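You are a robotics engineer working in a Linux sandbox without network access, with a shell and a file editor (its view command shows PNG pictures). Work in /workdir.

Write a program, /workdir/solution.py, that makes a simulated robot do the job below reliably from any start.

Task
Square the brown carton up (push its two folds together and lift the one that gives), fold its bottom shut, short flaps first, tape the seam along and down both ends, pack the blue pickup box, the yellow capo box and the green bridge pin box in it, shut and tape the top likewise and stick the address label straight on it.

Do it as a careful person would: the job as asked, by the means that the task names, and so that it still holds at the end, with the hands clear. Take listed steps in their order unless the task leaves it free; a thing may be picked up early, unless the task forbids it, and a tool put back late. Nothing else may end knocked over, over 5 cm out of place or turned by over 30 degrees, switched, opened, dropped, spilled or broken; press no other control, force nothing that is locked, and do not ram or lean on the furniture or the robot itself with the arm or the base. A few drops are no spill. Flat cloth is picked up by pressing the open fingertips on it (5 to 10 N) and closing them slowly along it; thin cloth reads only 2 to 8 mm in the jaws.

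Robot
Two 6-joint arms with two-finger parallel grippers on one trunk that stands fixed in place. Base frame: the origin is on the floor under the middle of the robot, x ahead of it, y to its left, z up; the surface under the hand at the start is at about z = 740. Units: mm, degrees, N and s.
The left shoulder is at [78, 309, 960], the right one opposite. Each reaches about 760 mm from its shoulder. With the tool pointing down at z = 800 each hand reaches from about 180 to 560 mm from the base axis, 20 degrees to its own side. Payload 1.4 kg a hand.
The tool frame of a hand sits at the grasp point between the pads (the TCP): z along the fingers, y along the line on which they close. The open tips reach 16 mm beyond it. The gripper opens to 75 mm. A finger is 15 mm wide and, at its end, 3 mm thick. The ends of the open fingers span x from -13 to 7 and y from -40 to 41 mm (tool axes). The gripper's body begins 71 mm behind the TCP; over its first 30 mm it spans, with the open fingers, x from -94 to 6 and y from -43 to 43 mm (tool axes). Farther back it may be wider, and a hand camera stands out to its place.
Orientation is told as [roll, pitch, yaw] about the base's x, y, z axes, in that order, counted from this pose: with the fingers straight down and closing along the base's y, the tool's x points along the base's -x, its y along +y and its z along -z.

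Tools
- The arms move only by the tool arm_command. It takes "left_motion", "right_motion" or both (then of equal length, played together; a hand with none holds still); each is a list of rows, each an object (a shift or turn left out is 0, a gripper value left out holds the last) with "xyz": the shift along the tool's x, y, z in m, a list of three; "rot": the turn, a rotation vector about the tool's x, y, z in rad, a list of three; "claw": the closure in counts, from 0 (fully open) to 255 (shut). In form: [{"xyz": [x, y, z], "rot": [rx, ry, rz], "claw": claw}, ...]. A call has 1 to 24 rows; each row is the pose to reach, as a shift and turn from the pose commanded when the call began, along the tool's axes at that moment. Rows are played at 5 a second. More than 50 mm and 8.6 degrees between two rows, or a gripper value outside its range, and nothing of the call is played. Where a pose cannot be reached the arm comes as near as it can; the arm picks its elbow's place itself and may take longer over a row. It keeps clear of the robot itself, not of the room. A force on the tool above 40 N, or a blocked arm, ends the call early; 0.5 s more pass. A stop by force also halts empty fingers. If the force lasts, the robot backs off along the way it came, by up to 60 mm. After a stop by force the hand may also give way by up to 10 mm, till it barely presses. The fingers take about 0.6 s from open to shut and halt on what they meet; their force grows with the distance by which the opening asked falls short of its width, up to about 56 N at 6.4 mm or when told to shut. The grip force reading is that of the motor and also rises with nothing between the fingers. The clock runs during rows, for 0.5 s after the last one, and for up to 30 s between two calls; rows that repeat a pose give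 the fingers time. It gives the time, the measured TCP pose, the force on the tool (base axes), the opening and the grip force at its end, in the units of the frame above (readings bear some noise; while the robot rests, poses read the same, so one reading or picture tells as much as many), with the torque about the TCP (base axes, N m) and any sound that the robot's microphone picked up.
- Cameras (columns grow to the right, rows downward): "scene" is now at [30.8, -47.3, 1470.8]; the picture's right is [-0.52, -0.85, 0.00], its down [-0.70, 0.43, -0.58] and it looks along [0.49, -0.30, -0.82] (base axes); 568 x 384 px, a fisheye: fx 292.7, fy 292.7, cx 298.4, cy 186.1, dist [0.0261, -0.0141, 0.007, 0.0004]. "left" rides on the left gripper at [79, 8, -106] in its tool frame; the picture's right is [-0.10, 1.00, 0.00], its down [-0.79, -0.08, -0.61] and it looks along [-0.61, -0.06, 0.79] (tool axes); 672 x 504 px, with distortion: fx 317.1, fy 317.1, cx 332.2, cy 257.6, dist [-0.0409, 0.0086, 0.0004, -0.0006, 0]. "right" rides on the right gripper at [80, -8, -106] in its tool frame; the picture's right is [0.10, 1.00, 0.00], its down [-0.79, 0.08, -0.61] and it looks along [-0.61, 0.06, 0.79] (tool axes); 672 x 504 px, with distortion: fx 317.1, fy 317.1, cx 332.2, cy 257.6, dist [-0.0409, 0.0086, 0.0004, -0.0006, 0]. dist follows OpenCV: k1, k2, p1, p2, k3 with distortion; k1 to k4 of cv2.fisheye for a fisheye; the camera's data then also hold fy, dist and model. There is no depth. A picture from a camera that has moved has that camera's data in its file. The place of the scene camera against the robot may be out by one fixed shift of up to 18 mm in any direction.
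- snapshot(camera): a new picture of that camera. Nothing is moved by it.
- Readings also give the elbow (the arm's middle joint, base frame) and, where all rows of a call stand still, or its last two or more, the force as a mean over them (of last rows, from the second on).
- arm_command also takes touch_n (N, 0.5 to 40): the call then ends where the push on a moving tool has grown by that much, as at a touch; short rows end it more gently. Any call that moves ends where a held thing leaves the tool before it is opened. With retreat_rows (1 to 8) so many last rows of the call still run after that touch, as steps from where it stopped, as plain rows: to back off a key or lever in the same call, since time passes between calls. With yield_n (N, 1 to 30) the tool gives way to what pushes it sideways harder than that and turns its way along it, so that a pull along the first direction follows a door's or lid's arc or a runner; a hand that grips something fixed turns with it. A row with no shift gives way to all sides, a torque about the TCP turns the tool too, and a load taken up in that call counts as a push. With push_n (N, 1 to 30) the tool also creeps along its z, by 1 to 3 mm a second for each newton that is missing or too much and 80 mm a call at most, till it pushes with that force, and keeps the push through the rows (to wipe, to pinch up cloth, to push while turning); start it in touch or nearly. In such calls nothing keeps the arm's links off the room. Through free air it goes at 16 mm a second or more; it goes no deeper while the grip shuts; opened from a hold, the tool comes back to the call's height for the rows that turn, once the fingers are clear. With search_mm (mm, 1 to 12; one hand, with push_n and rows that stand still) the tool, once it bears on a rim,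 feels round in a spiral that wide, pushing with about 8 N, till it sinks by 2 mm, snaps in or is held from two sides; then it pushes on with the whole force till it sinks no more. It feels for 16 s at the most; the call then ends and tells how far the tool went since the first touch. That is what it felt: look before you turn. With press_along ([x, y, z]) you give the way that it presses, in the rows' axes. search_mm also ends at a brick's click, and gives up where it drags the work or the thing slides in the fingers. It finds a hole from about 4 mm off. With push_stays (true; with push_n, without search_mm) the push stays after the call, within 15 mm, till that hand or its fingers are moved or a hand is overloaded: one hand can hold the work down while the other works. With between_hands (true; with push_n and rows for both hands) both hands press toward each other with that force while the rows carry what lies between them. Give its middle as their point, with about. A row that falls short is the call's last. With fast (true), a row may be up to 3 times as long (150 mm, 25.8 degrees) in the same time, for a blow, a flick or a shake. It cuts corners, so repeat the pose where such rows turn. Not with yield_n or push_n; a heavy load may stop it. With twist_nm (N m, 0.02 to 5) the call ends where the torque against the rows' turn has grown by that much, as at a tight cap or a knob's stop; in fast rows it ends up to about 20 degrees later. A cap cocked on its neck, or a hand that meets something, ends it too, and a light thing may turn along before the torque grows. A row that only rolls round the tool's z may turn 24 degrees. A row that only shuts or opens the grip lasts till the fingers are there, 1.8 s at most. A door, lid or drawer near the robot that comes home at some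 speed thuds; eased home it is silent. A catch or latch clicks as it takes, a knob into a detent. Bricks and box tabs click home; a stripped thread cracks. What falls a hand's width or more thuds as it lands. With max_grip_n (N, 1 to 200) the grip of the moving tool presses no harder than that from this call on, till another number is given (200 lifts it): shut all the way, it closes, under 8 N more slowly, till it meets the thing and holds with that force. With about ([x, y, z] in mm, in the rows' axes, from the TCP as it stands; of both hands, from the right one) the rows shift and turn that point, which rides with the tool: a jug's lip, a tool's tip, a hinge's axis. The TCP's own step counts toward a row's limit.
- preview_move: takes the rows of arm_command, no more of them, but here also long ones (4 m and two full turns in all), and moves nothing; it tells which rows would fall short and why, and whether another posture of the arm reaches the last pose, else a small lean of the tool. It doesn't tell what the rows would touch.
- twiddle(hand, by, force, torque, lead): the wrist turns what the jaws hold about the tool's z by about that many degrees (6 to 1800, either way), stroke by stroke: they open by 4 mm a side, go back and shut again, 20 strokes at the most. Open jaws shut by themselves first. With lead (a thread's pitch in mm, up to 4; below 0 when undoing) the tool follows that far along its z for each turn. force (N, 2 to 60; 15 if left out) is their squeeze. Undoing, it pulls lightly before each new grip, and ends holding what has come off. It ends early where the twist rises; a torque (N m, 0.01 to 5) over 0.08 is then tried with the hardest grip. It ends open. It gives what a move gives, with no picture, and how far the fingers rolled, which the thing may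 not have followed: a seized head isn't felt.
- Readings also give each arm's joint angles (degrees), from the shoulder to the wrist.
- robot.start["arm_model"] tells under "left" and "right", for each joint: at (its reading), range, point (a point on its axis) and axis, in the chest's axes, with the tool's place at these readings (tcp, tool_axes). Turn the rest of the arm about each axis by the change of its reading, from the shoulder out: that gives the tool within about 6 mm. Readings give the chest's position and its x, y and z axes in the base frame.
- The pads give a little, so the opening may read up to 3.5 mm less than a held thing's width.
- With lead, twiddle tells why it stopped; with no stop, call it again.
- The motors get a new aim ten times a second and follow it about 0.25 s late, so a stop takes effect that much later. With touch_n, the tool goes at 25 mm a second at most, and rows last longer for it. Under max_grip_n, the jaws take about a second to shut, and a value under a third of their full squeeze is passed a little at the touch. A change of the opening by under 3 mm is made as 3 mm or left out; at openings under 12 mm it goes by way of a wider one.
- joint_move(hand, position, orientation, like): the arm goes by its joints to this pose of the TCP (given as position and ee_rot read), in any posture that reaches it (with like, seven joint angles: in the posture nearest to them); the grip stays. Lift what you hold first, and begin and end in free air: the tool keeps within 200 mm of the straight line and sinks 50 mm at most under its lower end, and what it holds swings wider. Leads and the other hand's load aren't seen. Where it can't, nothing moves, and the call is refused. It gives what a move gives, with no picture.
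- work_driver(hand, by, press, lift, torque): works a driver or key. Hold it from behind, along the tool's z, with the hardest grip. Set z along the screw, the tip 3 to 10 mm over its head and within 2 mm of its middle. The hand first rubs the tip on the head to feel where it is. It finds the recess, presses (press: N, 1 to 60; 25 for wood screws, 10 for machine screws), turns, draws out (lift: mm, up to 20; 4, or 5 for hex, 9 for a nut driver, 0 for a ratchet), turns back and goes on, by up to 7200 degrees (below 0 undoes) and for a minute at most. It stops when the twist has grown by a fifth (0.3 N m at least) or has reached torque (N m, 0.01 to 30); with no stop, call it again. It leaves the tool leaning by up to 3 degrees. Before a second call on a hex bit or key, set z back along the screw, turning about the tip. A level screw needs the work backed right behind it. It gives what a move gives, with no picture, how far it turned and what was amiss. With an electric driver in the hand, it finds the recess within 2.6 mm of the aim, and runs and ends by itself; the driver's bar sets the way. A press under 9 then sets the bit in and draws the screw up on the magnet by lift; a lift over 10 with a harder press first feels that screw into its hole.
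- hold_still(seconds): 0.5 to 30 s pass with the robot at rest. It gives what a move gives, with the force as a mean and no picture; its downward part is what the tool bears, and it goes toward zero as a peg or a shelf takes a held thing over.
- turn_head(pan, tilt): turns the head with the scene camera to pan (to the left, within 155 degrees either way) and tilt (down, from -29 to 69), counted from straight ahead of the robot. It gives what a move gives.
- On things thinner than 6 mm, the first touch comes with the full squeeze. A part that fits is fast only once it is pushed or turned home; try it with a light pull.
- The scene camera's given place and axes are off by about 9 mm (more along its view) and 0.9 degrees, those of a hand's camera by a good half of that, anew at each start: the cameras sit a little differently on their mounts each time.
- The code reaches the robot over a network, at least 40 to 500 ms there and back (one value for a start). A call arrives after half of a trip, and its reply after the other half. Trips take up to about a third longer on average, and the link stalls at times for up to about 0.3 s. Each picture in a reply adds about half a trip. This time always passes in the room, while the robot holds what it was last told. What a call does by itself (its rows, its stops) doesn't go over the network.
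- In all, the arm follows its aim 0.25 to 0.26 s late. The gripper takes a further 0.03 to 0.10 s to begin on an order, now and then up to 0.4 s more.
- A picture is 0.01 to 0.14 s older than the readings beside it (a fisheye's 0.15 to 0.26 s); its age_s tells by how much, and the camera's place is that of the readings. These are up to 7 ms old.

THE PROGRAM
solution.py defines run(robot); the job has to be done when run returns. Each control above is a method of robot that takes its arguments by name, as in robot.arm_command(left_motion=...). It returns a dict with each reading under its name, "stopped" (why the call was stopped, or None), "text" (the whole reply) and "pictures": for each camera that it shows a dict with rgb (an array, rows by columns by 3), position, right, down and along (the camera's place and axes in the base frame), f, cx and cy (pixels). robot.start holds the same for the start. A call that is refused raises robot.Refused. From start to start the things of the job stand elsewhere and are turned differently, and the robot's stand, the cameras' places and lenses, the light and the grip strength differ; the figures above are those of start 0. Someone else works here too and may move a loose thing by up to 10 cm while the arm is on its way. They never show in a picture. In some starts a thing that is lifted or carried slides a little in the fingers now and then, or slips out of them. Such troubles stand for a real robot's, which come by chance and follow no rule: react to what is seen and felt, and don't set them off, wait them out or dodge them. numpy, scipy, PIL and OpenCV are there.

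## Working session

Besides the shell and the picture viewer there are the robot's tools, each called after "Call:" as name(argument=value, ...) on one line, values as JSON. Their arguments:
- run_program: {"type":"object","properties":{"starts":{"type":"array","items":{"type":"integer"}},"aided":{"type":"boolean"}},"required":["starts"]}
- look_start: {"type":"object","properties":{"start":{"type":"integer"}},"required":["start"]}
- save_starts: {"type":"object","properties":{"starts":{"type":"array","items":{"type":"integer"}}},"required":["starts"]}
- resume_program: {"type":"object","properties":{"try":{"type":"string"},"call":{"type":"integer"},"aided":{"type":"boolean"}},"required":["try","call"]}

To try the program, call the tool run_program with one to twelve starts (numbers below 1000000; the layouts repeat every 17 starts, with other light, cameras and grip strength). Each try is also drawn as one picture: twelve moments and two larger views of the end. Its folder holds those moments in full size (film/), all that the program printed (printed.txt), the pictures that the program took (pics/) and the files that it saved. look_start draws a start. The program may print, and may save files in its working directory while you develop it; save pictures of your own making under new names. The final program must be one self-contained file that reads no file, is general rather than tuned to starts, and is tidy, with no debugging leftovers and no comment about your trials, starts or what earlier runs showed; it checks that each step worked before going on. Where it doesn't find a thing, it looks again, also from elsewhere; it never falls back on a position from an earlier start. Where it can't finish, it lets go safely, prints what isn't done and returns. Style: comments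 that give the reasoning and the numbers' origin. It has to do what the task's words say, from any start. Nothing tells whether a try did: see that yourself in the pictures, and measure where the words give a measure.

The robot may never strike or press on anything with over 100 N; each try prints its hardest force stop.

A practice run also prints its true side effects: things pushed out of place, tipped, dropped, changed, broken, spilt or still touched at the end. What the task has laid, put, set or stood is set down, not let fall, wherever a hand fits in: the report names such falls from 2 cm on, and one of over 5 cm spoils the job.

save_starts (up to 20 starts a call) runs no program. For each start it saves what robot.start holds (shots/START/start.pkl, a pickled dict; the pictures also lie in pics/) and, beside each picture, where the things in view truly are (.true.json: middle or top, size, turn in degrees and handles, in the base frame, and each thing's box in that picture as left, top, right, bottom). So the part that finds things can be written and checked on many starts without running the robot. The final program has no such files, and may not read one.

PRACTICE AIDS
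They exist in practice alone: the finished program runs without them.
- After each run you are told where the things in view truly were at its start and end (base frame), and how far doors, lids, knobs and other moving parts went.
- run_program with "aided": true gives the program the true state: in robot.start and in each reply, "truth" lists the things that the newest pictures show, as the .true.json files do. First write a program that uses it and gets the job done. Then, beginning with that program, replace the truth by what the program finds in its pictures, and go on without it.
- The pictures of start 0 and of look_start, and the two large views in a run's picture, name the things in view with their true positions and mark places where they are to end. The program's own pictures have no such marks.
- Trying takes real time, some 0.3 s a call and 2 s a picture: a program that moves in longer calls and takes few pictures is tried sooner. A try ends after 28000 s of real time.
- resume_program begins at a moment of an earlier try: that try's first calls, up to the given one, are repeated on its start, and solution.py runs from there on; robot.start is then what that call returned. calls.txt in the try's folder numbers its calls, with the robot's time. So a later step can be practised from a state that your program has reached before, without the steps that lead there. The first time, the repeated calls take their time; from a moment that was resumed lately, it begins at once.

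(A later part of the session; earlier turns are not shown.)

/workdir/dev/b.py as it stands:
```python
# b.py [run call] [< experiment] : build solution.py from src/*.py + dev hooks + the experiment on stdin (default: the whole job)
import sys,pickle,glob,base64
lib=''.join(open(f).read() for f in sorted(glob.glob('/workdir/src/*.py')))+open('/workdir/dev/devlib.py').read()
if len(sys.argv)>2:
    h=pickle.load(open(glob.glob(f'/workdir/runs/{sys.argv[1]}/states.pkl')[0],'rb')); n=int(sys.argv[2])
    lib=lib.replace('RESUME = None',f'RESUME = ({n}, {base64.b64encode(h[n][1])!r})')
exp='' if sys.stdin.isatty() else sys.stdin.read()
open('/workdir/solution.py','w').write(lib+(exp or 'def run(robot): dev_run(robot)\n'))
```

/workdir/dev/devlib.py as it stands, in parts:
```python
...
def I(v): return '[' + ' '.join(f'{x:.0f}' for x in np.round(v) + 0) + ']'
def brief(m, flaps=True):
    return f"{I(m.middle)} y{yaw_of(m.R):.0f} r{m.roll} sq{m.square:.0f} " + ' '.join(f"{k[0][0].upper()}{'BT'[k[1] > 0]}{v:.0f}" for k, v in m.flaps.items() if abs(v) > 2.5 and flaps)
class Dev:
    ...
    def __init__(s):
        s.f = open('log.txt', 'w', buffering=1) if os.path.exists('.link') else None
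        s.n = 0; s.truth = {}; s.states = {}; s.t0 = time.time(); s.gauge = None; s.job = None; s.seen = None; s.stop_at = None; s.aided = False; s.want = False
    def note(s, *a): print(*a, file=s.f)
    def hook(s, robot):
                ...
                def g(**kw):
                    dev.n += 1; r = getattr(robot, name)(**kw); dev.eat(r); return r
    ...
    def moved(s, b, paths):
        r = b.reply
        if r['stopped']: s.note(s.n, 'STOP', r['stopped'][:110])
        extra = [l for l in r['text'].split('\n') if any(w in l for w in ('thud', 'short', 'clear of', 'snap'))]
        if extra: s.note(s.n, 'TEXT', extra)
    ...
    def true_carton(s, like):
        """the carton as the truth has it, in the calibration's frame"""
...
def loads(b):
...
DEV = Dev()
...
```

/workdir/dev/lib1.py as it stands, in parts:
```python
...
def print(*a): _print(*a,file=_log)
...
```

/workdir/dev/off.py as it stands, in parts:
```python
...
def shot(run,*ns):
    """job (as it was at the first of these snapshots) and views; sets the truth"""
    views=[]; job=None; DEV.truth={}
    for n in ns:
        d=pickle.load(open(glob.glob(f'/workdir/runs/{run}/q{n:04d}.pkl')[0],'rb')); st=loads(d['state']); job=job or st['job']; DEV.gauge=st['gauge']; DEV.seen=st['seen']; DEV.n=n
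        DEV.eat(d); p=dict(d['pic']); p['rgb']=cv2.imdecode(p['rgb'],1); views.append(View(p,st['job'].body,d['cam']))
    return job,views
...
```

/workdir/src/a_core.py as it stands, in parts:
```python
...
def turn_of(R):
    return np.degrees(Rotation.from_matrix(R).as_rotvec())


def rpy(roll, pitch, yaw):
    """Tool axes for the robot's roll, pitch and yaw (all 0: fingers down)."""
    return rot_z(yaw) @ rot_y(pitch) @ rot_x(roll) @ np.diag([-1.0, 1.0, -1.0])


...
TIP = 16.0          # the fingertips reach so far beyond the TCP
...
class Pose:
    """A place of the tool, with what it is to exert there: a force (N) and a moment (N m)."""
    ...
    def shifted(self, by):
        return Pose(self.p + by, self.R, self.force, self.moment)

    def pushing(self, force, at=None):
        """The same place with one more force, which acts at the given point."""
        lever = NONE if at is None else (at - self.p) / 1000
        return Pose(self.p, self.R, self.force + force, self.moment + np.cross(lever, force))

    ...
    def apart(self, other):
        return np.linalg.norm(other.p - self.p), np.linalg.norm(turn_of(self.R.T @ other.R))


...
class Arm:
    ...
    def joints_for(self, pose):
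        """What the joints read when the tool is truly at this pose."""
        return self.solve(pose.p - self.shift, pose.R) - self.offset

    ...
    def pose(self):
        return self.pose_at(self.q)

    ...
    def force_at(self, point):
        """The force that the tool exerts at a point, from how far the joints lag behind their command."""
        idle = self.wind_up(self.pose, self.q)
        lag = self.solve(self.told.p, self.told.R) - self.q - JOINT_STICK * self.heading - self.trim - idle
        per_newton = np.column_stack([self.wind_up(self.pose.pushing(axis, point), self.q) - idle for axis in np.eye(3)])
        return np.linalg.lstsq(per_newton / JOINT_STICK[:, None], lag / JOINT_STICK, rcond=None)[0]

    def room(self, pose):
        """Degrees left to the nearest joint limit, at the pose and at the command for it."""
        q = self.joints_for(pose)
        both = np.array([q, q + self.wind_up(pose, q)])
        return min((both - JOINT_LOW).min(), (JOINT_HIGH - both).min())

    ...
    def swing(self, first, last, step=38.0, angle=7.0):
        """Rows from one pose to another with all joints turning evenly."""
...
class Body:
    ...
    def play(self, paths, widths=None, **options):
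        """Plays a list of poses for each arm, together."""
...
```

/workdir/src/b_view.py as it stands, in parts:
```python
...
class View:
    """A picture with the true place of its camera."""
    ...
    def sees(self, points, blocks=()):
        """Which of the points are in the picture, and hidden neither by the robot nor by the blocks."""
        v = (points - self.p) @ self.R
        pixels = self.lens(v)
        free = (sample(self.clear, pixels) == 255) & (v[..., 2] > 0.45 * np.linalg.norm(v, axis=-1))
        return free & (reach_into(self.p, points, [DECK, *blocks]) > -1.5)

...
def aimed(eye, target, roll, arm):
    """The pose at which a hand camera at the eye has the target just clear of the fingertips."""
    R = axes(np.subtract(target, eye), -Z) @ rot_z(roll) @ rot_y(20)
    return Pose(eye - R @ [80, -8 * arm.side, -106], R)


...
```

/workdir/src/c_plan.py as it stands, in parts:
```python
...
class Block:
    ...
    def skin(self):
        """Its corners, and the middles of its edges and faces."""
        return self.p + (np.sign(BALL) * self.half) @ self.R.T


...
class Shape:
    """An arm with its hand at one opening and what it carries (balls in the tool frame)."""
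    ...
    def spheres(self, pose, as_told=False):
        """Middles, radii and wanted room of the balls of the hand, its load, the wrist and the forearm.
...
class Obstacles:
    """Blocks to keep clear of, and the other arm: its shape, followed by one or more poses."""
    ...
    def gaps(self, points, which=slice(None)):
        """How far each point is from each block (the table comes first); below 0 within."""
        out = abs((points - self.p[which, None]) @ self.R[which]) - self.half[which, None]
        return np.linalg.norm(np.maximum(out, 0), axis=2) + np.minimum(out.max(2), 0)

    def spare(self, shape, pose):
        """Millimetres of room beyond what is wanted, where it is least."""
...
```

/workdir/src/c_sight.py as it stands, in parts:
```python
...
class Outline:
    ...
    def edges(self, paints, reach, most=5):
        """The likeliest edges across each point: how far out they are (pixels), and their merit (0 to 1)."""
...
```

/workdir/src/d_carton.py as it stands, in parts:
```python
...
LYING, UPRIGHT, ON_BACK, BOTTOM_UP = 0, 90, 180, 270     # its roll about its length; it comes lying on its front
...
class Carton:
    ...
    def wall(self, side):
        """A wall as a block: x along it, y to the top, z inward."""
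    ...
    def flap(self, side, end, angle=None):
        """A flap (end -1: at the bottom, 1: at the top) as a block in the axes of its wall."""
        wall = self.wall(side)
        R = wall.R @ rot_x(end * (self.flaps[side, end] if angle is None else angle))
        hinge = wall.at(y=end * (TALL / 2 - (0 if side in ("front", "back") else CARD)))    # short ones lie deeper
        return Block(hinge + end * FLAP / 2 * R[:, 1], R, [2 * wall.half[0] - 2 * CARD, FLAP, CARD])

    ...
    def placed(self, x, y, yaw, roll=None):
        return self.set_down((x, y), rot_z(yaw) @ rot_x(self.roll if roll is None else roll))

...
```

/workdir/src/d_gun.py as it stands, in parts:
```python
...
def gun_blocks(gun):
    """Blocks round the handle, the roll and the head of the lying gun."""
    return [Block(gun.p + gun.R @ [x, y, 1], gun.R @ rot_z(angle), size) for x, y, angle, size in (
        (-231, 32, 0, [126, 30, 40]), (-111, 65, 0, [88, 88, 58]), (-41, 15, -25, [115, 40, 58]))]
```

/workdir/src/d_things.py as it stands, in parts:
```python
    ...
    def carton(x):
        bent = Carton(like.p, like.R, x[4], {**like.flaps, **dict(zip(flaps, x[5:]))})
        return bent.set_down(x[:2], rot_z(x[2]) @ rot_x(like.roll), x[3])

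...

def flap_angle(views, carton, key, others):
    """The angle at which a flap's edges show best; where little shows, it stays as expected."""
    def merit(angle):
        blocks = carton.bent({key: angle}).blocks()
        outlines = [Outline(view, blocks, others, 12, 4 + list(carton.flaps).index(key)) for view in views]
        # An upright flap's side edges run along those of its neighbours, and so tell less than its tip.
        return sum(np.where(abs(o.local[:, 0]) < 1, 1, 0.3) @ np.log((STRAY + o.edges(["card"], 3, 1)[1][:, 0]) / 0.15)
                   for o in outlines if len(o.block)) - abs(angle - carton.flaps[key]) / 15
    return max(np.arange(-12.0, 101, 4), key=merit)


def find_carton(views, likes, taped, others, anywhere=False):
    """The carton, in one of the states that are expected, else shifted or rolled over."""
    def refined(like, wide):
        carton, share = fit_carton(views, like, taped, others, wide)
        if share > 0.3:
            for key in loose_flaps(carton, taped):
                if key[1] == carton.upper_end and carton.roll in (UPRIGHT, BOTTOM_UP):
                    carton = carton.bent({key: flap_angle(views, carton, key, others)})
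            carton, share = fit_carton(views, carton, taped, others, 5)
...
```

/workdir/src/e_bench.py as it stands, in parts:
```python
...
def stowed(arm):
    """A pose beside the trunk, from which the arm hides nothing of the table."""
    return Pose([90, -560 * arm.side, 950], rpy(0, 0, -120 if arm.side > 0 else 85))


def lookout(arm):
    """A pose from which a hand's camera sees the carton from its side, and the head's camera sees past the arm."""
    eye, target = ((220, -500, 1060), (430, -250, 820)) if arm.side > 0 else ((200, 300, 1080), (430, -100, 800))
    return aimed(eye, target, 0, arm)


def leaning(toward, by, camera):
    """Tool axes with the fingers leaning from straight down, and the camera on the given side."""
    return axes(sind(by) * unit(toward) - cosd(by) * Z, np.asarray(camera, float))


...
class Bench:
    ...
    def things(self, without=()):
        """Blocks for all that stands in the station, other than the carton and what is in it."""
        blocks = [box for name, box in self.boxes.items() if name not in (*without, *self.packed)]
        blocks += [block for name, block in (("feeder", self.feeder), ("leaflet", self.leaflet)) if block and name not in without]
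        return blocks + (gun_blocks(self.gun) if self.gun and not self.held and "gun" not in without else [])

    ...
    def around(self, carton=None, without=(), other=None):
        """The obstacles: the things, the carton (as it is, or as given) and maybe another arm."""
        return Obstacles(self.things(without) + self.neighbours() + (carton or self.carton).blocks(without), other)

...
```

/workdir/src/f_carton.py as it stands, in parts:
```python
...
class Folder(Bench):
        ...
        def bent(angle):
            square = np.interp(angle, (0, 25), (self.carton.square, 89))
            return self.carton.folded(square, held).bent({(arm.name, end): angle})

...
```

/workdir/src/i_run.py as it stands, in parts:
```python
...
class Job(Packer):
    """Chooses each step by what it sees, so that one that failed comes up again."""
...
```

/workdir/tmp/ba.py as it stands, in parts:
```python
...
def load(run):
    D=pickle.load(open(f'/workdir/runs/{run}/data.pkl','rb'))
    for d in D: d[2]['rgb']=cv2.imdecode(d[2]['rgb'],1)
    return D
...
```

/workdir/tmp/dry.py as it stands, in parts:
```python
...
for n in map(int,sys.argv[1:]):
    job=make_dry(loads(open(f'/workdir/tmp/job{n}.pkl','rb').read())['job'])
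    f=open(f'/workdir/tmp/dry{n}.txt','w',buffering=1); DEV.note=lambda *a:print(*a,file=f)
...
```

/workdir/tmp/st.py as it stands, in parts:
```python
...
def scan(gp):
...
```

View /workdir/tmp/m.jpg

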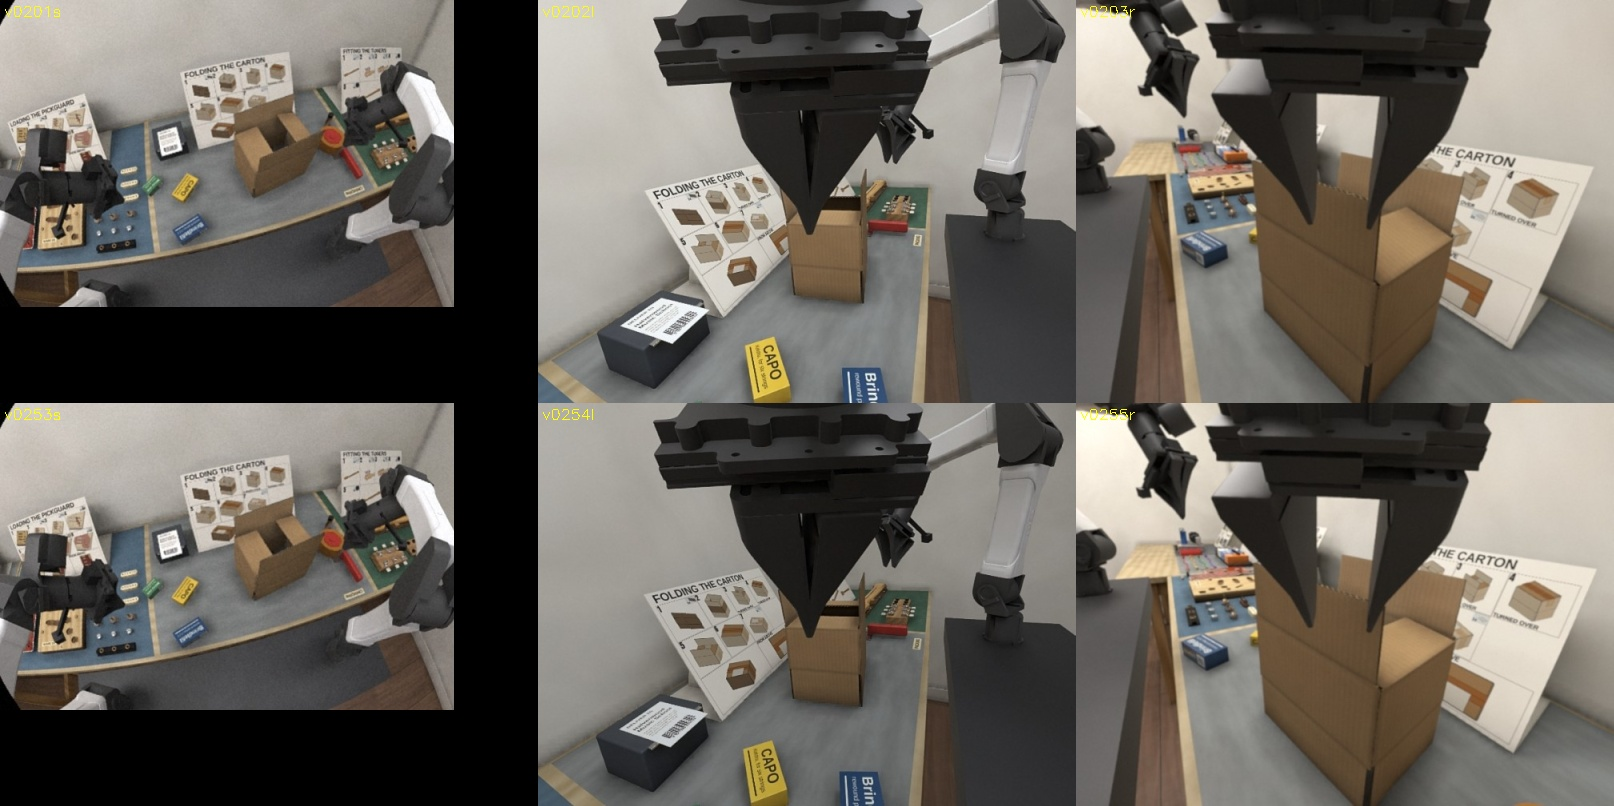

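```bash
cd /workdir; cat > tmp/scan.py <<'E'
# flap scan test: scan.py run... ; compares with truth on all watch triples
from off import *
import os,re
DEV.note=lambda *a:None
harsh='-h' in sys.argv
tot=bad=0
for pat in [a for a in sys.argv[1:] if a[0]!='-']:
  for d in sorted(glob.glob(f'/workdir/runs/{pat}')):
    run=os.path.basename(d)
    for n in [int(m) for m in re.findall(r'^ +(\d+) watch',open(d+'/log.txt').read(),re.M)]:
        if not all(os.path.exists(f'{d}/v{n-k:04d}{c}.jpg') for k,c in zip((2,1,0),'slr')): continue
        job,views=shot(run,n-2,n-1,n)
        like=job.expected or job.carton
        if like.roll not in (UPRIGHT,BOTTOM_UP) or like.upper_end in job.taped: continue
        m=DEV.true_carton(like)
        if m is None: continue
        if harsh: like=like.bent({(s,like.upper_end):0 if m.flaps[s,like.upper_end]>30 else 60 for s in ('left','right')})
        t=time.time(); c=find_carton(views,[like],job.taped,job.things()); t=time.time()-t
        e={k:c.flaps[k]-m.flaps[k] for k in c.flaps if k[1]==c.upper_end and f"{k[0]} {'top' if k[1]>0 else 'bottom'} flap" in m.fresh} if c else {}
        tot+=1; w=not c or max(map(abs,e.values()),default=0)>5; bad+=w
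        if w or '-v' in sys.argv: print(run,n,'true',brief(m),'| got',c and brief(c),f'{t:.1f}s')
print(bad,'bad of',tot)
E
python3 - <<'E'
import re
p='/workdir/src/d_things.py'; s=open(p).read()
a=s.index('def flap_angle'); b=s.index('def find_carton')
s=s[:a]+'''def flap_angle(views, carton, key, others):
    """The angle of a flap at which the carton's edges show best; where little shows, it stays as expected."""
    def merit(angle):
        blocks, total = carton.bent({key: angle}).blocks(), -min(abs(angle - carton.flaps[key]) / 4, 10)
        for outline in (Outline(view, blocks, others, 12) for view in views):
            if len(outline.block):
                seen = outline.edges(["card"], 2, 1)[1][:, 0]
                # An edge within the carton may fail to show, where both its sides are lit alike. Its rim can't.
                total += np.where(outline.rim, np.interp(seen, (0.05, 0.3), (-2.5, 1)), np.interp(seen, (0.08, 0.3), (-1, 1))).sum()
        return total
    return max(np.arange(-12.0, 101, 4), key=merit)


'''+s[b:]
open(p,'w').write(s)
E
export OMP_NUM_THREADS=1 OPENBLAS_NUM_THREADS=1; dev/py tmp/scan.py '087_*' -v > tmp/s0.txt & dev/py tmp/scan.py '087_*' -h > tmp/s1.txt; wait; cat tmp/s0.txt tmp/s1.txt
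```

```text
087_start11 111 true [417 -193 866] y-77 r270 sq75 BB-3 | got [418 -193 866] y-77 r270 sq74 BB-5 1.7s
087_start11 141 true [429 -172 866] y-74 r270 sq86 RB55 BB-6 | got [430 -173 867] y-75 r270 sq86 RB54 BB-7 1.7s
087_start11 173 true [422 -205 866] y-76 r270 sq86 RB75 BB-6 | got [423 -204 867] y-76 r270 sq86 RB74 BB-8 1.7s
087_start11 203 true [413 -246 866] y-79 r270 sq87 RB74 BB-6 LB86 | got [415 -246 866] y-79 r270 sq87 RB74 BB-8 LB83 1.6s
087_start11 228 true [413 -205 866] y-78 r270 sq87 RB99 BB-6 LB86 | got [413 -204 866] y-78 r270 sq87 RB99 BB-10 LB83 1.6s
087_start11 255 true [414 -247 866] y-79 r270 sq87 RB85 BB-6 LB90 | got [415 -247 866] y-79 r270 sq87 RB84 BB-8 LB88 1.7s
087_start11 289 true [415 -205 866] y-78 r270 sq87 RB94 BB-6 LB90 | got [416 -205 867] y-78 r270 sq87 RB93 BB-9 LB89 1.7s
087_start11 313 true [412 -240 866] y-79 r270 sq92 RB87 BB-6 LB92 | got [414 -240 866] y-79 r270 sq91 FB3 RB86 BB-7 LB90 1.7s
087_start2 90 true [418 -189 866] y-77 r270 sq73  | got [421 -191 867] y-76 r270 sq73 BB-4 BT-3 1.7s
087_start2 123 true [431 -165 866] y-74 r270 sq86 RB52 BB-6 | got [433 -167 867] y-74 r270 sq87 RB51 BB-8 BT-3 1.6s
087_start2 152 true [424 -201 866] y-77 r270 sq87 RB74 BB-6 | got [426 -202 867] y-77 r270 sq87 RB74 BB-7 BT-3 1.6s
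087_start2 185 true [420 -210 866] y-78 r270 sq86 RB74 BB-6 | got [422 -212 867] y-78 r270 sq87 RB73 BB-9 BT-3 1.6s
087_start2 218 true [424 -213 866] y-77 r270 sq87 RB76 BB-6 | got [425 -214 867] y-77 r270 sq87 RB76 BB-8 BT-3 1.6s
0 bad of 13
0 bad of 13
```

```bash
cd /workdir; python3 - <<'E'
p='/workdir/dev/devlib.py'; s=open(p).read()
s=s.replace("""        r = b.reply
        if r['stopped']""","""        r = b.reply
        if s.f: print(s.n, *[f"{a.name[0]} tip {I(a.goal.p + TIP * a.goal.R[:, 2])} err {I(a.pose.p + TIP * a.pose.R[:, 2] - a.goal.p - TIP * a.goal.R[:, 2])} {a.pose.apart(a.goal)[1]:.0f}d want {I(a.goal.force)} F {I(a.force_at(a.pose.p + TIP * a.pose.R[:, 2]))} w{a.width:.0f} |" for a in paths], file=s.tr)
        if r['stopped']""")
s=s.replace("""        s.n = 0; s.truth""","""        s.tr = open('trace.txt', 'w', buffering=1) if s.f else None
        s.n = 0; s.truth""")
open(p,'w').write(s)
p='/workdir/src/e_bench.py'; s=open(p).read()
s=s.replace("((220, -500, 1060), (430, -250, 820)) if arm.side > 0 else ((200, 300, 1080), (430, -100, 800))","((220, -510, 1100), (420, -240, 910)) if arm.side > 0 else ((200, 280, 1110), (430, -140, 920))")
open(p,'w').write(s)
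E
cat > dev/l.sh <<'E'
#!/bin/bash
# l.sh run [width] : compact log
cut -c1-${2:-190} /workdir/runs/$1*/log.txt | sed 's/; the commanded pose.*//; s/\[ */[/g; s/  */ /g' | grep -v '^route [a-z]* 0.0\|^box\|^gun \[\|^label \[[-0-9]*\.\|^carton\|^calib\|^leaflet\|^recheck 0.[7-9]\|^recheck 1\|^pinned\|^seize flap 2\|^choose .* \(1.0\|0.[3-9]\)'
E
cat > tmp/t.py <<'E'
from off import *
job=loads(open('/workdir/tmp/job11.pkl','rb').read())['job']
for a in job.body.arms: print(a.room(lookout(a)), a.joints_for(lookout(a)), lookout(a).p)
E
dev/py tmp/t.py; echo "def run(robot): dev_run(robot, lambda j,n: j.tries['square the carton up']>2 or 'stand' in n)" | python3 dev/b.py 087_start0 78
```

```text
25.465659596235987 [ 19.2 -31.2 107.1  62.5  60.  -29.3] [ 256.6  160.1 1099.4]
-9.502153261700983 [-41.7  -2.8  87.3  97.5  48.6 -95.4] [ 290.8 -401.  1071.4]
```

Call:
resume_program(try="087_start0", call=78, aided=true)

```text
start 0: the program ran to its end; ended at 170 s after 16 calls; force stops 0; side effects: none; picture: runs/088_start0/film.png
truly, at the start (base frame, mm): brown carton middle [316.0, -141.0, 742.0], turned -73.0 degrees; blue pickup box middle [301.0, 97.0, 758.0], turned 33.0 degrees; brown carton inside top [274.0, -154.0, 818.0], turned -73.0 degrees; yellow capo box middle [437.0, 114.0, 754.0], turned 108.0 degrees; green bridge pin box middle [465.0, 1.0, 753.0], turned -165.0 degrees; address label middle [571.0, 99.0, 815.0], turned -75.0 degrees; knurled brass nut middle [256.0, 350.0, 756.0], turned -90.0 degrees; chrome dome knob middle [310.0, 360.0, 749.0], turned -90.0 degrees; brown carton left wall middle [306.0, -107.0, 748.0], turned to 2.0 degrees (shut 90.0, open 0.0); brown carton left bottom flap middle [225.0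, -132.0, 748.0], turned to 0.0 degrees (shut 90.0, open 0.0); brown carton front bottom flap middle [232.0, -167.0, 742.0], turned to 0.0 degrees (shut 90.0, open 0.0); new potentiometer middle [363.0, 367.0, 758.0], turned -90.0 degrees; knurled brass nut middle [256.0, 300.0, 756.0], turned -90.0 degrees; chrome dome knob middle [310.0, 300.0, 749.0], turned -90.0 degrees; brown carton back wall middle [361.0, -284.0, 751.0], turned to 178.0 degrees (shut 90.0, open 0.0); brown carton left top flap middle [387.0, -82.0, 748.0], turned to 0.0 degrees (shut 90.0, open 0.0)
truly, at the end (base frame, mm): blue pickup box middle [301.0, 97.0, 758.0], turned 33.0 degrees; brown carton inside top [274.0, -154.0, 818.0], turned -73.0 degrees; yellow capo box middle [437.0, 114.0, 754.0], turned 108.0 degrees; green bridge pin box middle [465.0, 1.0, 753.0], turned -165.0 degrees; address label middle [571.0, 99.0, 815.0], turned -75.0 degrees; brown carton back bottom flap middle [276.0, -310.0, 751.0], turned to 0.0 degrees (shut 90.0, open 0.0); brown carton right wall middle [372.0, -317.0, 744.0], turned to 2.0 degrees (shut 90.0, open 0.0); brown carton back wall middle [361.0, -284.0, 751.0], turned to 178.0 degrees (shut 90.0, open 0.0); brown carton right top flap middle [453.0, -292.0, 744.0], turned to -0.0 degrees (shut 90.0, open 0.0); brown carton back top flap middle [446.0, -257.0, 751.0], turned to 0.0 degrees (shut 90.0, open 0.0); knurled brass nut middle [256.0, 250.0, 756.0], turned -90.0 degrees; brown carton front bottom flap middle [232.0, -167.0, 742.0], turned to 0.0 degrees (shut 90.0, open 0.0); chrome dome knob middle [310.0, 240.0, 749.0], turned -90.0 degrees; knurled brass nut middle [256.0, 300.0, 756.0], turned -90.0 degrees; new potentiometer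 middle [363.0, 231.0, 758.0], turned -90.0 degrees; red tape gun middle [489.0, -566.0, 769.0], turned -5.0 degrees
truly, parts that move: brown carton left wall turns from 90 (shut) to 0 (open) degrees: 2 at the start, 2 to 2 on the way, 2 at the end; brown carton left bottom flap turns from 90 (shut) to 0 (open) degrees: 0 at the start, 0 to 0 on the way, 0 at the end; brown carton front bottom flap turns from 90 (shut) to 0 (open) degrees: 0 at the start, 0 to 0 on the way, 0 at the end; brown carton back wall turns from 90 (shut) to 0 (open) degrees: 178 at the start, 178 to 178 on the way, 178 at the end; brown carton left top flap turns from 90 (shut) to 0 (open) degrees: 0 at the start, 0 to 0 on the way, 0 at the end; brown carton back bottom flap turns from 90 (shut) to 0 (open) degrees: 0 at the start, 0 to 0 on the way, 0 at the end; brown carton front top flap turns from 90 (shut) to 0 (open) degrees: 0 at the start, 0 to 0 on the way, 0 at the end; brown carton back top flap turns from 90 (shut) to 0 (open) degrees: 0 at the start, 0 to 0 on the way, 0 at the end
the right arm cannot reach; letting go and looking again
the right arm cannot reach; letting go and looking again
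the right arm cannot reach; letting go and looking again
the right arm cannot reach; letting go and looking again
the right arm cannot reach; letting go and looking again
END get its hands free
```

```bash
cd /workdir; dev/l.sh 088; cut -c1-200 runs/088*/trace.txt
```

```text
dry unreachable [(1, 3, array([290.8, -401. , 1071.4]), array([-40., -2., 89., 98., 49., -90.]))]
79 TROUBLE the right arm cannot reach
dry unreachable [(1, 3, array([290.8, -401. , 1071.4]), array([-40., -2., 89., 98., 49., -90.]))]
83 TROUBLE the right arm cannot reach
dry unreachable [(1, 3, array([290.8, -401. , 1071.4]), array([-40., -2., 89., 98., 49., -90.]))]
87 TROUBLE the right arm cannot reach
dry unreachable [(1, 3, array([290.8, -401. , 1071.4]), array([-40., -2., 89., 98., 49., -90.]))]
90 TROUBLE the right arm cannot reach
dry unreachable [(1, 3, array([290.8, -401. , 1071.4]), array([-40., -2., 89., 98., 49., -90.]))]
94 TROUBLE the right arm cannot reach
END get its hands free 94 54 clock 169.7
label [-228 316 67] yaw -1.9943187122525785 0 [76.0, 114.0, 0.0]
79 l tip [262 150 1089] err [0 0 5] 1d want [0 0 0] F [1 -1 -2] w20 |
80 l tip [262 149 1093] err [0 0 1] 0d want [0 0 0] F [0 0 0] w20 | r tip [299 -391 1002] err [0 0 0] 0d want [0 0 0] F [0 0 1] w20 |
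81 l tip [262 149 1093] err [0 0 2] 0d want [0 0 0] F [0 0 -1] w32 |
82 r tip [299 -391 1002] err [0 0 0] 0d want [0 0 0] F [0 0 1] w32 |
83 l tip [262 150 1089] err [0 -1 3] 0d want [0 0 0] F [0 0 0] w32 |
84 l tip [262 149 1092] err [-1 -2 2] 0d want [0 0 0] F [0 1 1] w32 | r tip [299 -391 1002] err [0 0 -1] 0d want [0 0 0] F [0 0 0] w32 |
85 l tip [262 149 1092] err [-1 -2 2] 0d want [0 0 0] F [0 1 1] w44 |
86 r tip [299 -391 1002] err [-1 0 -1] 0d want [0 0 0] F [0 0 0] w44 |
87 l tip [262 150 1089] err [-1 -2 1] 0d want [0 0 0] F [-1 2 2] w44 |
88 l tip [262 148 1089] err [-1 -1 0] 0d want [0 0 0] F [0 1 1] w44 | r tip [298 -391 1001] err [0 0 -1] 0d want [0 0 0] F [0 0 1] w44 |
89 l tip [262 148 1089] err [-1 -1 0] 0d want [0 0 0] F [0 0 0] w56 |
90 r tip [298 -391 1001] err [-1 1 -1] 0d want [0 0 0] F [0 0 1] w56 |
91 l tip [261 147 1090] err [-1 0 1] 0d want [0 0 0] F [0 0 0] w56 | r tip [298 -391 1000] err [-1 0 -1] 0d want [0 0 0] F [0 0 -1] w56 |
92 l tip [261 147 1090] err [-1 0 1] 0d want [0 0 0] F [0 1 1] w68 |
93 r tip [298 -391 1000] err [-1 -1 -1] 0d want [0 0 0] F [0 0 0] w68 |
94 l tip [262 150 1089] err [0 0 -2] 0d want [0 0 0] F [0 0 1] w68 |
```

```bash
cd /workdir; cat > tmp/lookout.py <<'E'
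from off import *
job,views=shot('087_start11',201,202,203); body=job.body
d={c:pickle.load(open(f'/workdir/runs/087_start11/q{n:04d}.pkl','rb')) for c,n in (('scene',201),('left',202),('right',203))}
def view(cam):
    p=dict(d[cam]['pic']); p['rgb']=cv2.imdecode(p['rgb'],1); return View(p,body,cam)
jobs=[loads(open(f'/workdir/tmp/job{n}.pkl','rb').read())['job'] for n in range(17)]
c=job.carton.bent({k:0 for k in job.carton.flaps})
cart=[c.placed(x,y,-78) for x in (370,415,470) for y in (-200,-245)]
top=np.vstack([k.flap(s,-1).skin() for k in cart for s in k.SIDES]); low=np.vstack([k.wall(s).skin() for k in cart for s in k.SIDES]+[b.skin() for j in jobs[::2] for b in j.carton.blocks()[::4]])
small=np.array([b.p for j in jobs for b in j.boxes.values()]+[j.label.p for j in jobs]); guns=np.array([b.p for j in jobs for b in gun_blocks(j.gun)])
obs=Obstacles([b for k in cart for b in k.blocks()])
for arm in body.arms:
    for a in body.arms: a.offset=np.zeros(6); a.width=40; a.q=a.joints_for(stowed(a))
    res=[]; shape=Shape(arm,75)
    ys=(-450,-500,-560,-620) if arm.side>0 else (150,220,300,380)
    for eye in itertools.product((150,200,260,320),ys,(1020,1070,1120,1170)):
      for ty,tz in itertools.product((-260,-180) if arm.side>0 else (-160,-60),(820,880,940)):
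        for roll in (0,30,-30,60,-60):
            pose=aimed(eye,(430,ty,tz),roll,arm)
            if arm.room(pose)<16 or obs.spare(shape,pose)<50: continue
            res.append((eye,ty,tz,roll,pose))
    out=[]
    for eye,ty,tz,roll,pose in res[::max(1,len(res)//500)]:
        arm.q=arm.joints_for(pose); v=view(arm.name); s=view('scene'); own=guns if arm.side>0 else small
        sc=[v.sees(top).mean(),v.sees(low).mean(),v.sees(own).mean(),s.sees(np.vstack([top,low])).mean(),s.sees(own).mean()]
        out.append((sc[0]*2+sc[1]+0.7*sc[2]+2*sc[3]+sc[4]-np.linalg.norm(np.subtract(eye,(415,-220,900)))/1000,eye,ty,tz,roll,np.round(sc,2).tolist(),round(arm.room(pose))))
    print(arm.name,len(res))
    for o in sorted(out,reverse=True)[:8]: print(o)
E
dev/py tmp/lookout.py
```

```text
left 930
(np.float64(5.753438680331251), (150, 220, 1120), -160, 880, -60, [0.96, 0.88, 0.75, 1.0, 1.0], 26)
(np.float64(5.746069819808223), (150, 220, 1170), -160, 940, -60, [0.99, 0.84, 0.75, 1.0, 1.0], 17)
(np.float64(5.720226304419649), (150, 220, 1070), -160, 880, -60, [0.97, 0.86, 0.72, 1.0, 0.97], 35)
(np.float64(5.714471026444725), (150, 220, 1170), -60, 940, -60, [1.0, 0.74, 0.81, 1.0, 1.0], 17)
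(np.float64(5.701176236892337), (150, 220, 1120), -160, 940, -60, [0.98, 0.8, 0.72, 1.0, 1.0], 31)
(np.float64(5.69255574813199), (200, 300, 1020), -60, 880, -60, [0.97, 0.81, 0.75, 1.0, 1.0], 22)
(np.float64(5.692538318182554), (200, 220, 1120), -160, 880, -60, [0.94, 0.87, 0.72, 1.0, 0.99], 24)
(np.float64(5.684884238345191), (150, 300, 1020), -60, 880, -60, [0.98, 0.81, 0.75, 1.0, 1.0], 18)
right 4
(np.float64(4.7850521450757375), (260, -450, 1120), -260, 940, -30, [0.78, 0.82, 0.0, 0.99, 0.76], 18)
(np.float64(4.732782422037821), (200, -450, 1070), -260, 940, -30, [0.82, 0.79, 0.0, 1.0, 0.67], 25)
(np.float64(4.689688925883357), (150, -450, 1070), -260, 880, -30, [0.73, 0.87, 0.02, 1.0, 0.75], 16)
(np.float64(4.631860871584715), (150, -450, 1070), -260, 820, -30, [0.7, 0.84, 0.16, 1.0, 0.69], 17)
```

```bash
cd /workdir; sed -i 's/for arm in body.arms:$/for arm in body.arms[1:]:/; s/ys=(-450,-500,-560,-620)/ys=(-380,-420,-460,-520,-580,-640)/; s/for roll in (0,30,-30,60,-60):/for roll in range(-120,121,20):/; s/itertools.product((150,200,260,320),ys,(1020,1070,1120,1170))/itertools.product((100,150,200,260,320,380),ys,(980,1020,1070,1120,1170))/; s/arm.room(pose)<16/arm.room(pose)<13/' tmp/lookout.py; dev/py tmp/lookout.py
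```

```text
right 192
(np.float64(5.4083609459949065), (100, -380, 980), -260, 820, 40, [0.86, 0.71, 0.82, 0.99, 0.78], 18)
(np.float64(5.035170900746039), (100, -380, 980), -260, 880, 20, [0.76, 0.64, 0.65, 0.99, 0.8], 16)
(np.float64(5.034129277157897), (150, -380, 1120), -260, 940, 0, [0.93, 0.67, 0.33, 0.99, 0.67], 14)
(np.float64(5.033332662119665), (150, -420, 1070), -260, 940, 0, [0.97, 0.65, 0.12, 1.0, 0.75], 13)
(np.float64(5.025818129199504), (100, -380, 1070), -260, 880, 0, [0.75, 0.82, 0.61, 0.99, 0.69], 13)
(np.float64(4.97311567975529), (100, -380, 1020), -260, 880, 0, [0.74, 0.79, 0.55, 0.99, 0.71], 20)
(np.float64(4.9561003566581965), (200, -460, 1070), -260, 940, -20, [0.88, 0.78, 0.0, 1.0, 0.78], 17)
(np.float64(4.920913568141414), (100, -380, 1020), -180, 880, -20, [0.89, 0.79, 0.0, 0.98, 0.76], 18)
```

```bash
cd /workdir; python3 - <<'E'
p='/workdir/src/e_bench.py'; s=open(p).read()
a=s.index("    eye, target = ((220"); b=s.index("def leaning")
s=s[:a]+"""    sight = ((200, -460, 1070), (430, -260, 930), -20) if arm.side > 0 else ((200, 220, 1120), (430, -160, 880), -60)
    return aimed(*sight, arm)


"""+s[b:]
open(p,'w').write(s)
E
dev/py tmp/t.py; echo "def run(robot): dev_run(robot, lambda j,n: j.tries['square the carton up']>2 or 'stand' in n)" | python3 dev/b.py 087_start0 78
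```

```text
24.845160226134148 [  8.2 -10.6 103.6  63.2  40.3  11.4] [ 289.8  129.1 1082.9]
18.503982667571634 [-35.8 -29.9 116.   69.5  46.5 -82.7] [ 284.1 -359.3 1047.8]
```

Call:
resume_program(try="087_start0", call=78, aided=true)

```text
start 0: the program ran to its end; ended at 194 s after 33 calls; force stops 0; side effects: none; picture: runs/089_start0/film.png
truly, at the start (base frame, mm): brown carton middle [316.0, -141.0, 742.0], turned -73.0 degrees; blue pickup box middle [301.0, 97.0, 758.0], turned 33.0 degrees; brown carton inside top [274.0, -154.0, 818.0], turned -73.0 degrees; yellow capo box middle [437.0, 114.0, 754.0], turned 108.0 degrees; green bridge pin box middle [465.0, 1.0, 753.0], turned -165.0 degrees; address label middle [571.0, 99.0, 815.0], turned -75.0 degrees; knurled brass nut middle [256.0, 350.0, 756.0], turned -90.0 degrees; chrome dome knob middle [310.0, 360.0, 749.0], turned -90.0 degrees; brown carton left wall middle [306.0, -107.0, 748.0], turned to 2.0 degrees (shut 90.0, open 0.0); brown carton left bottom flap middle [225.0, -132.0, 748.0], turned to 0.0 degrees (shut 90.0, open 0.0); brown carton front bottom flap middle [232.0, -167.0, 742.0], turned to 0.0 degrees (shut 90.0, open 0.0); new potentiometer middle [363.0, 367.0, 758.0], turned -90.0 degrees; knurled brass nut middle [256.0, 300.0, 756.0], turned -90.0 degrees; chrome dome knob middle [310.0, 300.0, 749.0], turned -90.0 degrees; brown carton back wall middle [361.0, -284.0, 751.0], turned to 178.0 degrees (shut 90.0, open 0.0); brown carton left top flap middle [387.0, -82.0, 748.0], turned to 0.0 degrees (shut 90.0, open 0.0)
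truly, at the end (base frame, mm): brown carton middle [316.0, -139.0, 742.0], turned -73.0 degrees; blue pickup box middle [301.0, 97.0, 758.0], turned 33.0 degrees; brown carton inside top [273.0, -153.0, 818.0], turned -73.0 degrees; yellow capo box middle [437.0, 114.0, 754.0], turned 108.0 degrees; green bridge pin box middle [465.0, 1.0, 753.0], turned -165.0 degrees; address label middle [571.0, 99.0, 815.0], turned -75.0 degrees; brown carton back bottom flap middle [275.0, -309.0, 751.0], turned to 0.0 degrees (shut 90.0, open 0.0); brown carton back wall middle [360.0, -283.0, 751.0], turned to 178.0 degrees (shut 90.0, open 0.0); knurled brass nut middle [256.0, 250.0, 756.0], turned -90.0 degrees; chrome dome knob middle [310.0, 240.0, 749.0], turned -90.0 degrees; brown carton back top flap middle [445.0, -257.0, 751.0], turned to 0.0 degrees (shut 90.0, open 0.0); new potentiometer middle [363.0, 231.0, 758.0], turned -90.0 degrees; brown carton front bottom flap middle [231.0, -166.0, 742.0], turned to 0.0 degrees (shut 90.0, open 0.0); knurled brass nut middle [256.0, 300.0, 756.0], turned -90.0 degrees; cream coil cover middle [422.0, 230.0, 749.0], turned -90.0 degrees; chrome dome knob middle [310.0, 300.0, 749.0], turned -90.0 degrees
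truly, parts that move: brown carton left wall turns from 90 (shut) to 0 (open) degrees: 2 at the start, 2 to 2 on the way, 2 at the end; brown carton left bottom flap turns from 90 (shut) to 0 (open) degrees: 0 at the start, 0 to 0 on the way, 0 at the end; brown carton front bottom flap turns from 90 (shut) to 0 (open) degrees: 0 at the start, 0 to 0 on the way, 0 at the end; brown carton back wall turns from 90 (shut) to 0 (open) degrees: 178 at the start, 178 to 178 on the way, 178 at the end; brown carton left top flap turns from 90 (shut) to 0 (open) degrees: 0 at the start, 0 to 0 on the way, 0 at the end; brown carton right bottom flap turns from 90 (shut) to 0 (open) degrees: -0 at the start, -0 to -0 on the way, -0 at the end; brown carton back bottom flap turns from 90 (shut) to 0 (open) degrees: 0 at the start, 0 to 0 on the way, 0 at the end; brown carton right wall turns from 90 (shut) to 0 (open) degrees: 2 at the start, 2 to 2 on the way, 2 at the end
an arm fell short; letting go and looking again
an arm fell short; letting go and looking again
```

```bash
cd /workdir; dev/l.sh 089; cut -c1-200 runs/089*/trace.txt
```

```text
 83 watch [338 -217 749] y-73 r0 sq2 | err [-1 0 2] [0 0 0] sq0 
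== 83 square the carton up #2 (4 s)
 88 close [339 -218 746] y-73 r0 sq2 | err [0 -1 0] [0 0 0] sq0 
92 TEXT ["left hand out of reach, approached as far as the arm can: row 5 (row 5: the arm would meet the robot's body; short by 5.0 mm and 0.0 degrees)"]
92 TROUBLE an arm fell short
93 TEXT ["left hand out of reach, approached as far as the arm can: row 1 (row 1: the arm would meet the robot's body; short by 4.0 mm and 1.0 degrees)"]
93 TROUBLE an arm fell short
 111 watch [337 -216 748] y-73 r0 sq3 | err [-1 -1 2] [0 0 0] sq1 
== 111 square the carton up #3 (23 s)
END stop
79 l tip [292 116 1073] err [-1 1 -3] 1d want [0 0 0] F [0 0 1] w20 |
80 r tip [294 -353 1037] err [-1 1 1] 0d want [0 0 0] F [1 0 -2] w20 |
84 l tip [280 -28 775] err [1 2 -1] 0d want [0 0 0] F [0 -2 -2] w0 |
85 r tip [397 -411 778] err [-2 -2 1] 0d want [0 0 0] F [0 0 1] w0 |
89 l tip [281 -29 772] err [1 1 1] 0d want [0 0 0] F [0 -1 -1] w0 | r tip [398 -412 775] err [-2 -2 1] 0d want [0 0 0] F [0 0 0] w0 |
90 l tip [281 -29 772] err [1 1 0] 0d want [0 0 0] F [0 -1 -1] w0 | r tip [398 -412 775] err [-1 -2 1] 0d want [0 0 0] F [0 0 0] w0 |
91 l tip [281 -29 772] err [0 0 -1] 0d want [0 0 0] F [0 0 0] w0 | r tip [398 -412 775] err [0 1 0] 0d want [0 0 0] F [0 0 0] w0 |
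92 l tip [281 -29 745] err [-3 0 5] 1d want [0 0 0] F [1 -1 -1] w0 | r tip [398 -412 748] err [1 1 -1] 0d want [0 0 0] F [0 0 0] w0 |
93 l tip [278 -30 751] err [-3 -1 1] 1d want [0 0 0] F [1 0 -1] w0 | r tip [399 -410 747] err [-3 0 -1] 1d want [0 0 0] F [0 0 1] w0 |
94 l tip [274 -30 751] err [5 -5 3] 2d want [0 0 0] F [-1 1 0] w0 | r tip [396 -411 746] err [-3 0 -1] 1d want [0 0 0] F [0 0 0] w0 |
95 l tip [274 -30 751] err [5 -4 3] 2d want [0 0 0] F [-1 1 0] w20 |
96 l tip [274 -30 801] err [5 -3 1] 2d want [0 0 0] F [-1 2 0] w20 |
97 r tip [396 -411 746] err [-3 0 -1] 1d want [0 0 0] F [0 0 1] w20 |
98 r tip [396 -411 796] err [-7 1 -7] 2d want [0 0 0] F [1 0 3] w20 |
99 l tip [292 116 1073] err [-2 4 -1] 2d want [0 0 0] F [-2 -6 -5] w20 |
100 r tip [294 -353 1037] err [1 3 -1] 2d want [0 0 0] F [-7 -3 12] w20 |
106 l tip [372 83 1013] err [-1 0 -1] 0d want [0 0 0] F [0 0 0] w20 |
108 l tip [292 116 1073] err [-2 0 0] 0d want [0 0 0] F [0 0 1] w20 |
109 r tip [413 -436 996] err [-2 0 0] 0d want [0 0 0] F [0 0 0] w20 |
111 r tip [294 -353 1037] err [0 0 1] 0d want [0 0 0] F [0 0 0] w20 |
```

```bash
cd /workdir; cat > tmp/t.py <<'E'
from off import *
for run,n,i in (('089_start0',88,0),('087_start0',53,0)):
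    job,views=shot(run,n); arm=job.left; g=arm.goal; sh=Shape(arm,0); ob=job.around()
    for pose in ([g.shifted(-22*Z)] if n==88 else [g.shifted(-27*Z+12*job.carton.R[:,0]).pushing(f*job.carton.R[:,0]-7*Z,g.p+16*g.R[:,2]) for f in (0,10,20,28)]):
        p,r,w=sh.spheres(pose,True); d=ob.gaps(p,slice(1,2))[0]-r; k=np.argsort(d)[:3]
        print(run,I(pose.force),[(I(sh.balls[j]) if j<len(sh.balls) else j-len(sh.balls),I(p[j]),round(d[j])) for j in k], arm.joints_for(pose), arm.offset, arm.shift)
E
dev/py tmp/t.py; ls tmp/*.py | tr '\n' ' '
```

```text
089_start0 [0 0 0] [('[84 0 -116 20]', '[188 20 866]', 21), ('[55 0 -124 10]', '[214 33 872]', 57), ('[30 0 -132 10]', '[237 44 878]', 80)] [ 41.7  31.8 129.   -4.6  74.4  63.8] [-0.2  0.2 -0.  -3.5  0.  -1.4] [-12.   -6.8   3. ]
087_start0 [0 0 -7] [('[84 0 -116 20]', '[181 19 845]', 14), ('[55 0 -124 10]', '[208 32 851]', 51), ('[30 0 -132 10]', '[231 43 858]', 74)] [ 42.9  33.8 126.8  -4.8  75.1  65.2] [-0.2  0.2 -0.  -3.5  0.  -1.4] [-12.   -6.8   3. ]
087_start0 [3 -10 -7] [('[84 0 -116 20]', '[202 -10 862]', 35), ('[55 0 -124 10]', '[228 3 869]', 71), ('[30 0 -132 10]', '[250 16 876]', 93)] [ 42.9  33.8 126.8  -4.8  75.1  65.2] [-0.2  0.2 -0.  -3.5  0.  -1.4] [-12.   -6.8   3. ]
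087_start0 [6 -19 -7] [('[84 0 -116 20]', '[219 -37 887]', 52), ('[55 0 -124 10]', '[244 -22 894]', 87), ('[30 0 -132 10]', '[265 -9 901]', 109)] [ 42.9  33.8 126.8  -4.8  75.1  65.2] [-0.2  0.2 -0.  -3.5  0.  -1.4] [-12.   -6.8   3. ]
087_start0 [8 -27 -7] [('[84 0 -116 20]', '[220 -38 891]', 53), ('[55 0 -124 10]', '[245 -23 899]', 88), ('[30 0 -132 10]', '[266 -9 906]', 110)] [ 42.9  33.8 126.8  -4.8  75.1  65.2] [-0.2  0.2 -0.  -3.5  0.  -1.4] [-12.   -6.8   3. ]
tmp/ba.py tmp/blk.py tmp/boxes.py tmp/cal_all.py tmp/camerr.py tmp/col.py tmp/dbg1.py tmp/dbg2.py tmp/dry.py tmp/e50.py tmp/e60.py tmp/e60b.py tmp/e61.py tmp/e63.py tmp/e65.py tmp/e66.py tmp/e67.py tmp/e68.py tmp/e68b.py tmp/e71.py tmp/e73.py tmp/e74.py tmp/e75.py tmp/e76.py tmp/e77.py tmp/e78.py tmp/e79.py tmp/e80.py tmp/e81.py tmp/e82.py tmp/e83.py tmp/e84.py tmp/e85.py tmp/e86.py tmp/f1.py tmp/f2.py tmp/f3.py tmp/f4.py tmp/f5.py tmp/f6.py tmp/f7.py tmp/fit.py tmp/fit2.py tmp/fr.py tmp/g.py tmp/g1.py tmp/geo.py tmp/guard.py tmp/label_exp.py tmp/last_exp.py tmp/lay.py tmp/lookout.py tmp/map1.py tmp/mkjobs.py tmp/mos.py tmp/pk.py tmp/pv.py tmp/run.py tmp/scan.py tmp/scan1.py tmp/st.py tmp/stab.py tmp/t.py tmp/tape_head.py tmp/tipon.py tmp/top.py tmp/turnplan.py tmp/views.py tmp/wrist.py tmp/x_pivot.py 
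```

```bash
cd /workdir; cat tmp/e82.py | head -40; cat tmp/pv.py | head -20
```

```text
import re
def run(robot):
    job = dev_job(robot); DEV.quiet=True; b=job.body; L,R=b.arms
    job.carton=Carton([385,-229,743.5],rot_z(-84),2)
    for a in b.arms: a.offset,a.shift=np.zeros(6),np.zeros(3)
    b.start_afresh(); job.travel({R:Pose([330,-150,950],rpy(0,0,0))},{R:0},exact=False)
    def probe(P,Q):
        o=R.told
        t=b.robot.preview_move(right_motion=[{'xyz':(o.R.T@(p.p-o.p)/1000).tolist(),'rot':np.radians(turn_of(o.R.T@p.R)).tolist()} for p in (P,Q)])['text']
        m=re.search(r'row (\d): (.*?); short by ([\d.]+) mm',t)
        if not m: return '   ok   '
        return f"{m[1]}{m[2][-4:]}{Q.p[0]+float(m[3]):4.0f}"
    for name,Rm in (('cam+y',rpy(0,0,-90)),('cam-y',rpy(0,0,90)),('cam-x',rpy(0,0,0))):
        DEV.note(name)
        for y in (-60,0,60,120):
            DEV.note(y,*[probe(Pose([300,y,z],Rm),Pose([x,y,z],Rm)) for z,x in ((700,110),(760,110),(800,110),(840,110),(880,110),(920,110),(960,110))])
from off import *
import collections,re
out=pickle.load(open('/workdir/runs/075_start11/prev.pkl','rb'))
R=Arm('right'); shape=Shape(R,22); n=len(shape.balls)
ok=[];bad=[]
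for q,s,t in out:
    P=R.pose_at(q); pts,rad,want=shape.spheres(P)
    if 'every row' in t: ok.append(np.c_[pts,rad])
    else: bad.append((q.round(),re.findall(r'row (\d): ([a-z \']{22}).*?by ([\d.]+)',t),pts[n-1].round()))
for b in bad: print(*b)
ok=np.vstack(ok)
for z0,z1 in ((800,870),(870,910),(910,950),(950,1000),(1000,1300)):
    m=(ok[:,2]>z0)&(ok[:,2]<z1)&(abs(ok[:,1])<120); k=(ok[m,0]-ok[m,3]).argmin(); print(z0,z1,ok[m][k])
```

```bash
cd /workdir; cat > tmp/e90.py <<'E'
import re
def run(robot):
    robot=DEV.hook(robot); job=DEV.job=Job(robot); b=job.body; L,R=b.arms
    b.play({R:R.swing(R.goal,stowed(R))}); P0=Pose([330,60,950],rpy(0,0,0)); b.play({L:L.swing(L.goal,P0)})
    rng=np.random.default_rng(1); sh=Shape(L,0); ob=Obstacles([]); k=0
    while k<70:
        Rm=rpy(rng.uniform(-80,10),rng.uniform(-40,15),rng.uniform(-50,40)); y=rng.uniform(-120,160); z=rng.uniform(750,900)
        P=Pose([370,y,z],Rm)
        def gap(x):
            p,r,w=sh.spheres(Pose([x,y,z],Rm),True); d=ob.gaps(p,slice(1,2))[0]-r; j=d.argmin(); return d[j],j,p[j]
        xs=[x for x in range(370,150,-5) if gap(x)[0]>-25]
        if not xs or xs[-1]<160 or min(L.room(Pose([x,y,z],Rm)) for x in xs)<5: continue
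        Q=Pose([xs[-1],y,z],Rm); o=L.told; k+=1
        t=robot.preview_move(left_motion=[{'xyz':(o.R.T@(p.p-o.p)/1000).tolist(),'rot':np.radians(turn_of(o.R.T@p.R)).tolist()} for p in (P,Q)])['text']
        m=re.search(r'row (\d): (.*?); short by ([\d.]+) mm',t)
        if not m: g=gap(xs[-1]); DEV.note('ok',round(g[0]),g[1]-len(sh.balls),I(g[2])); continue
        g=gap(xs[-1]+float(m[3])); DEV.note(m[1],m[2][-12:],round(g[0]),g[1]-len(sh.balls),I(g[2]))
E
python3 dev/b.py < tmp/e90.py
```

```text
(no output)
```

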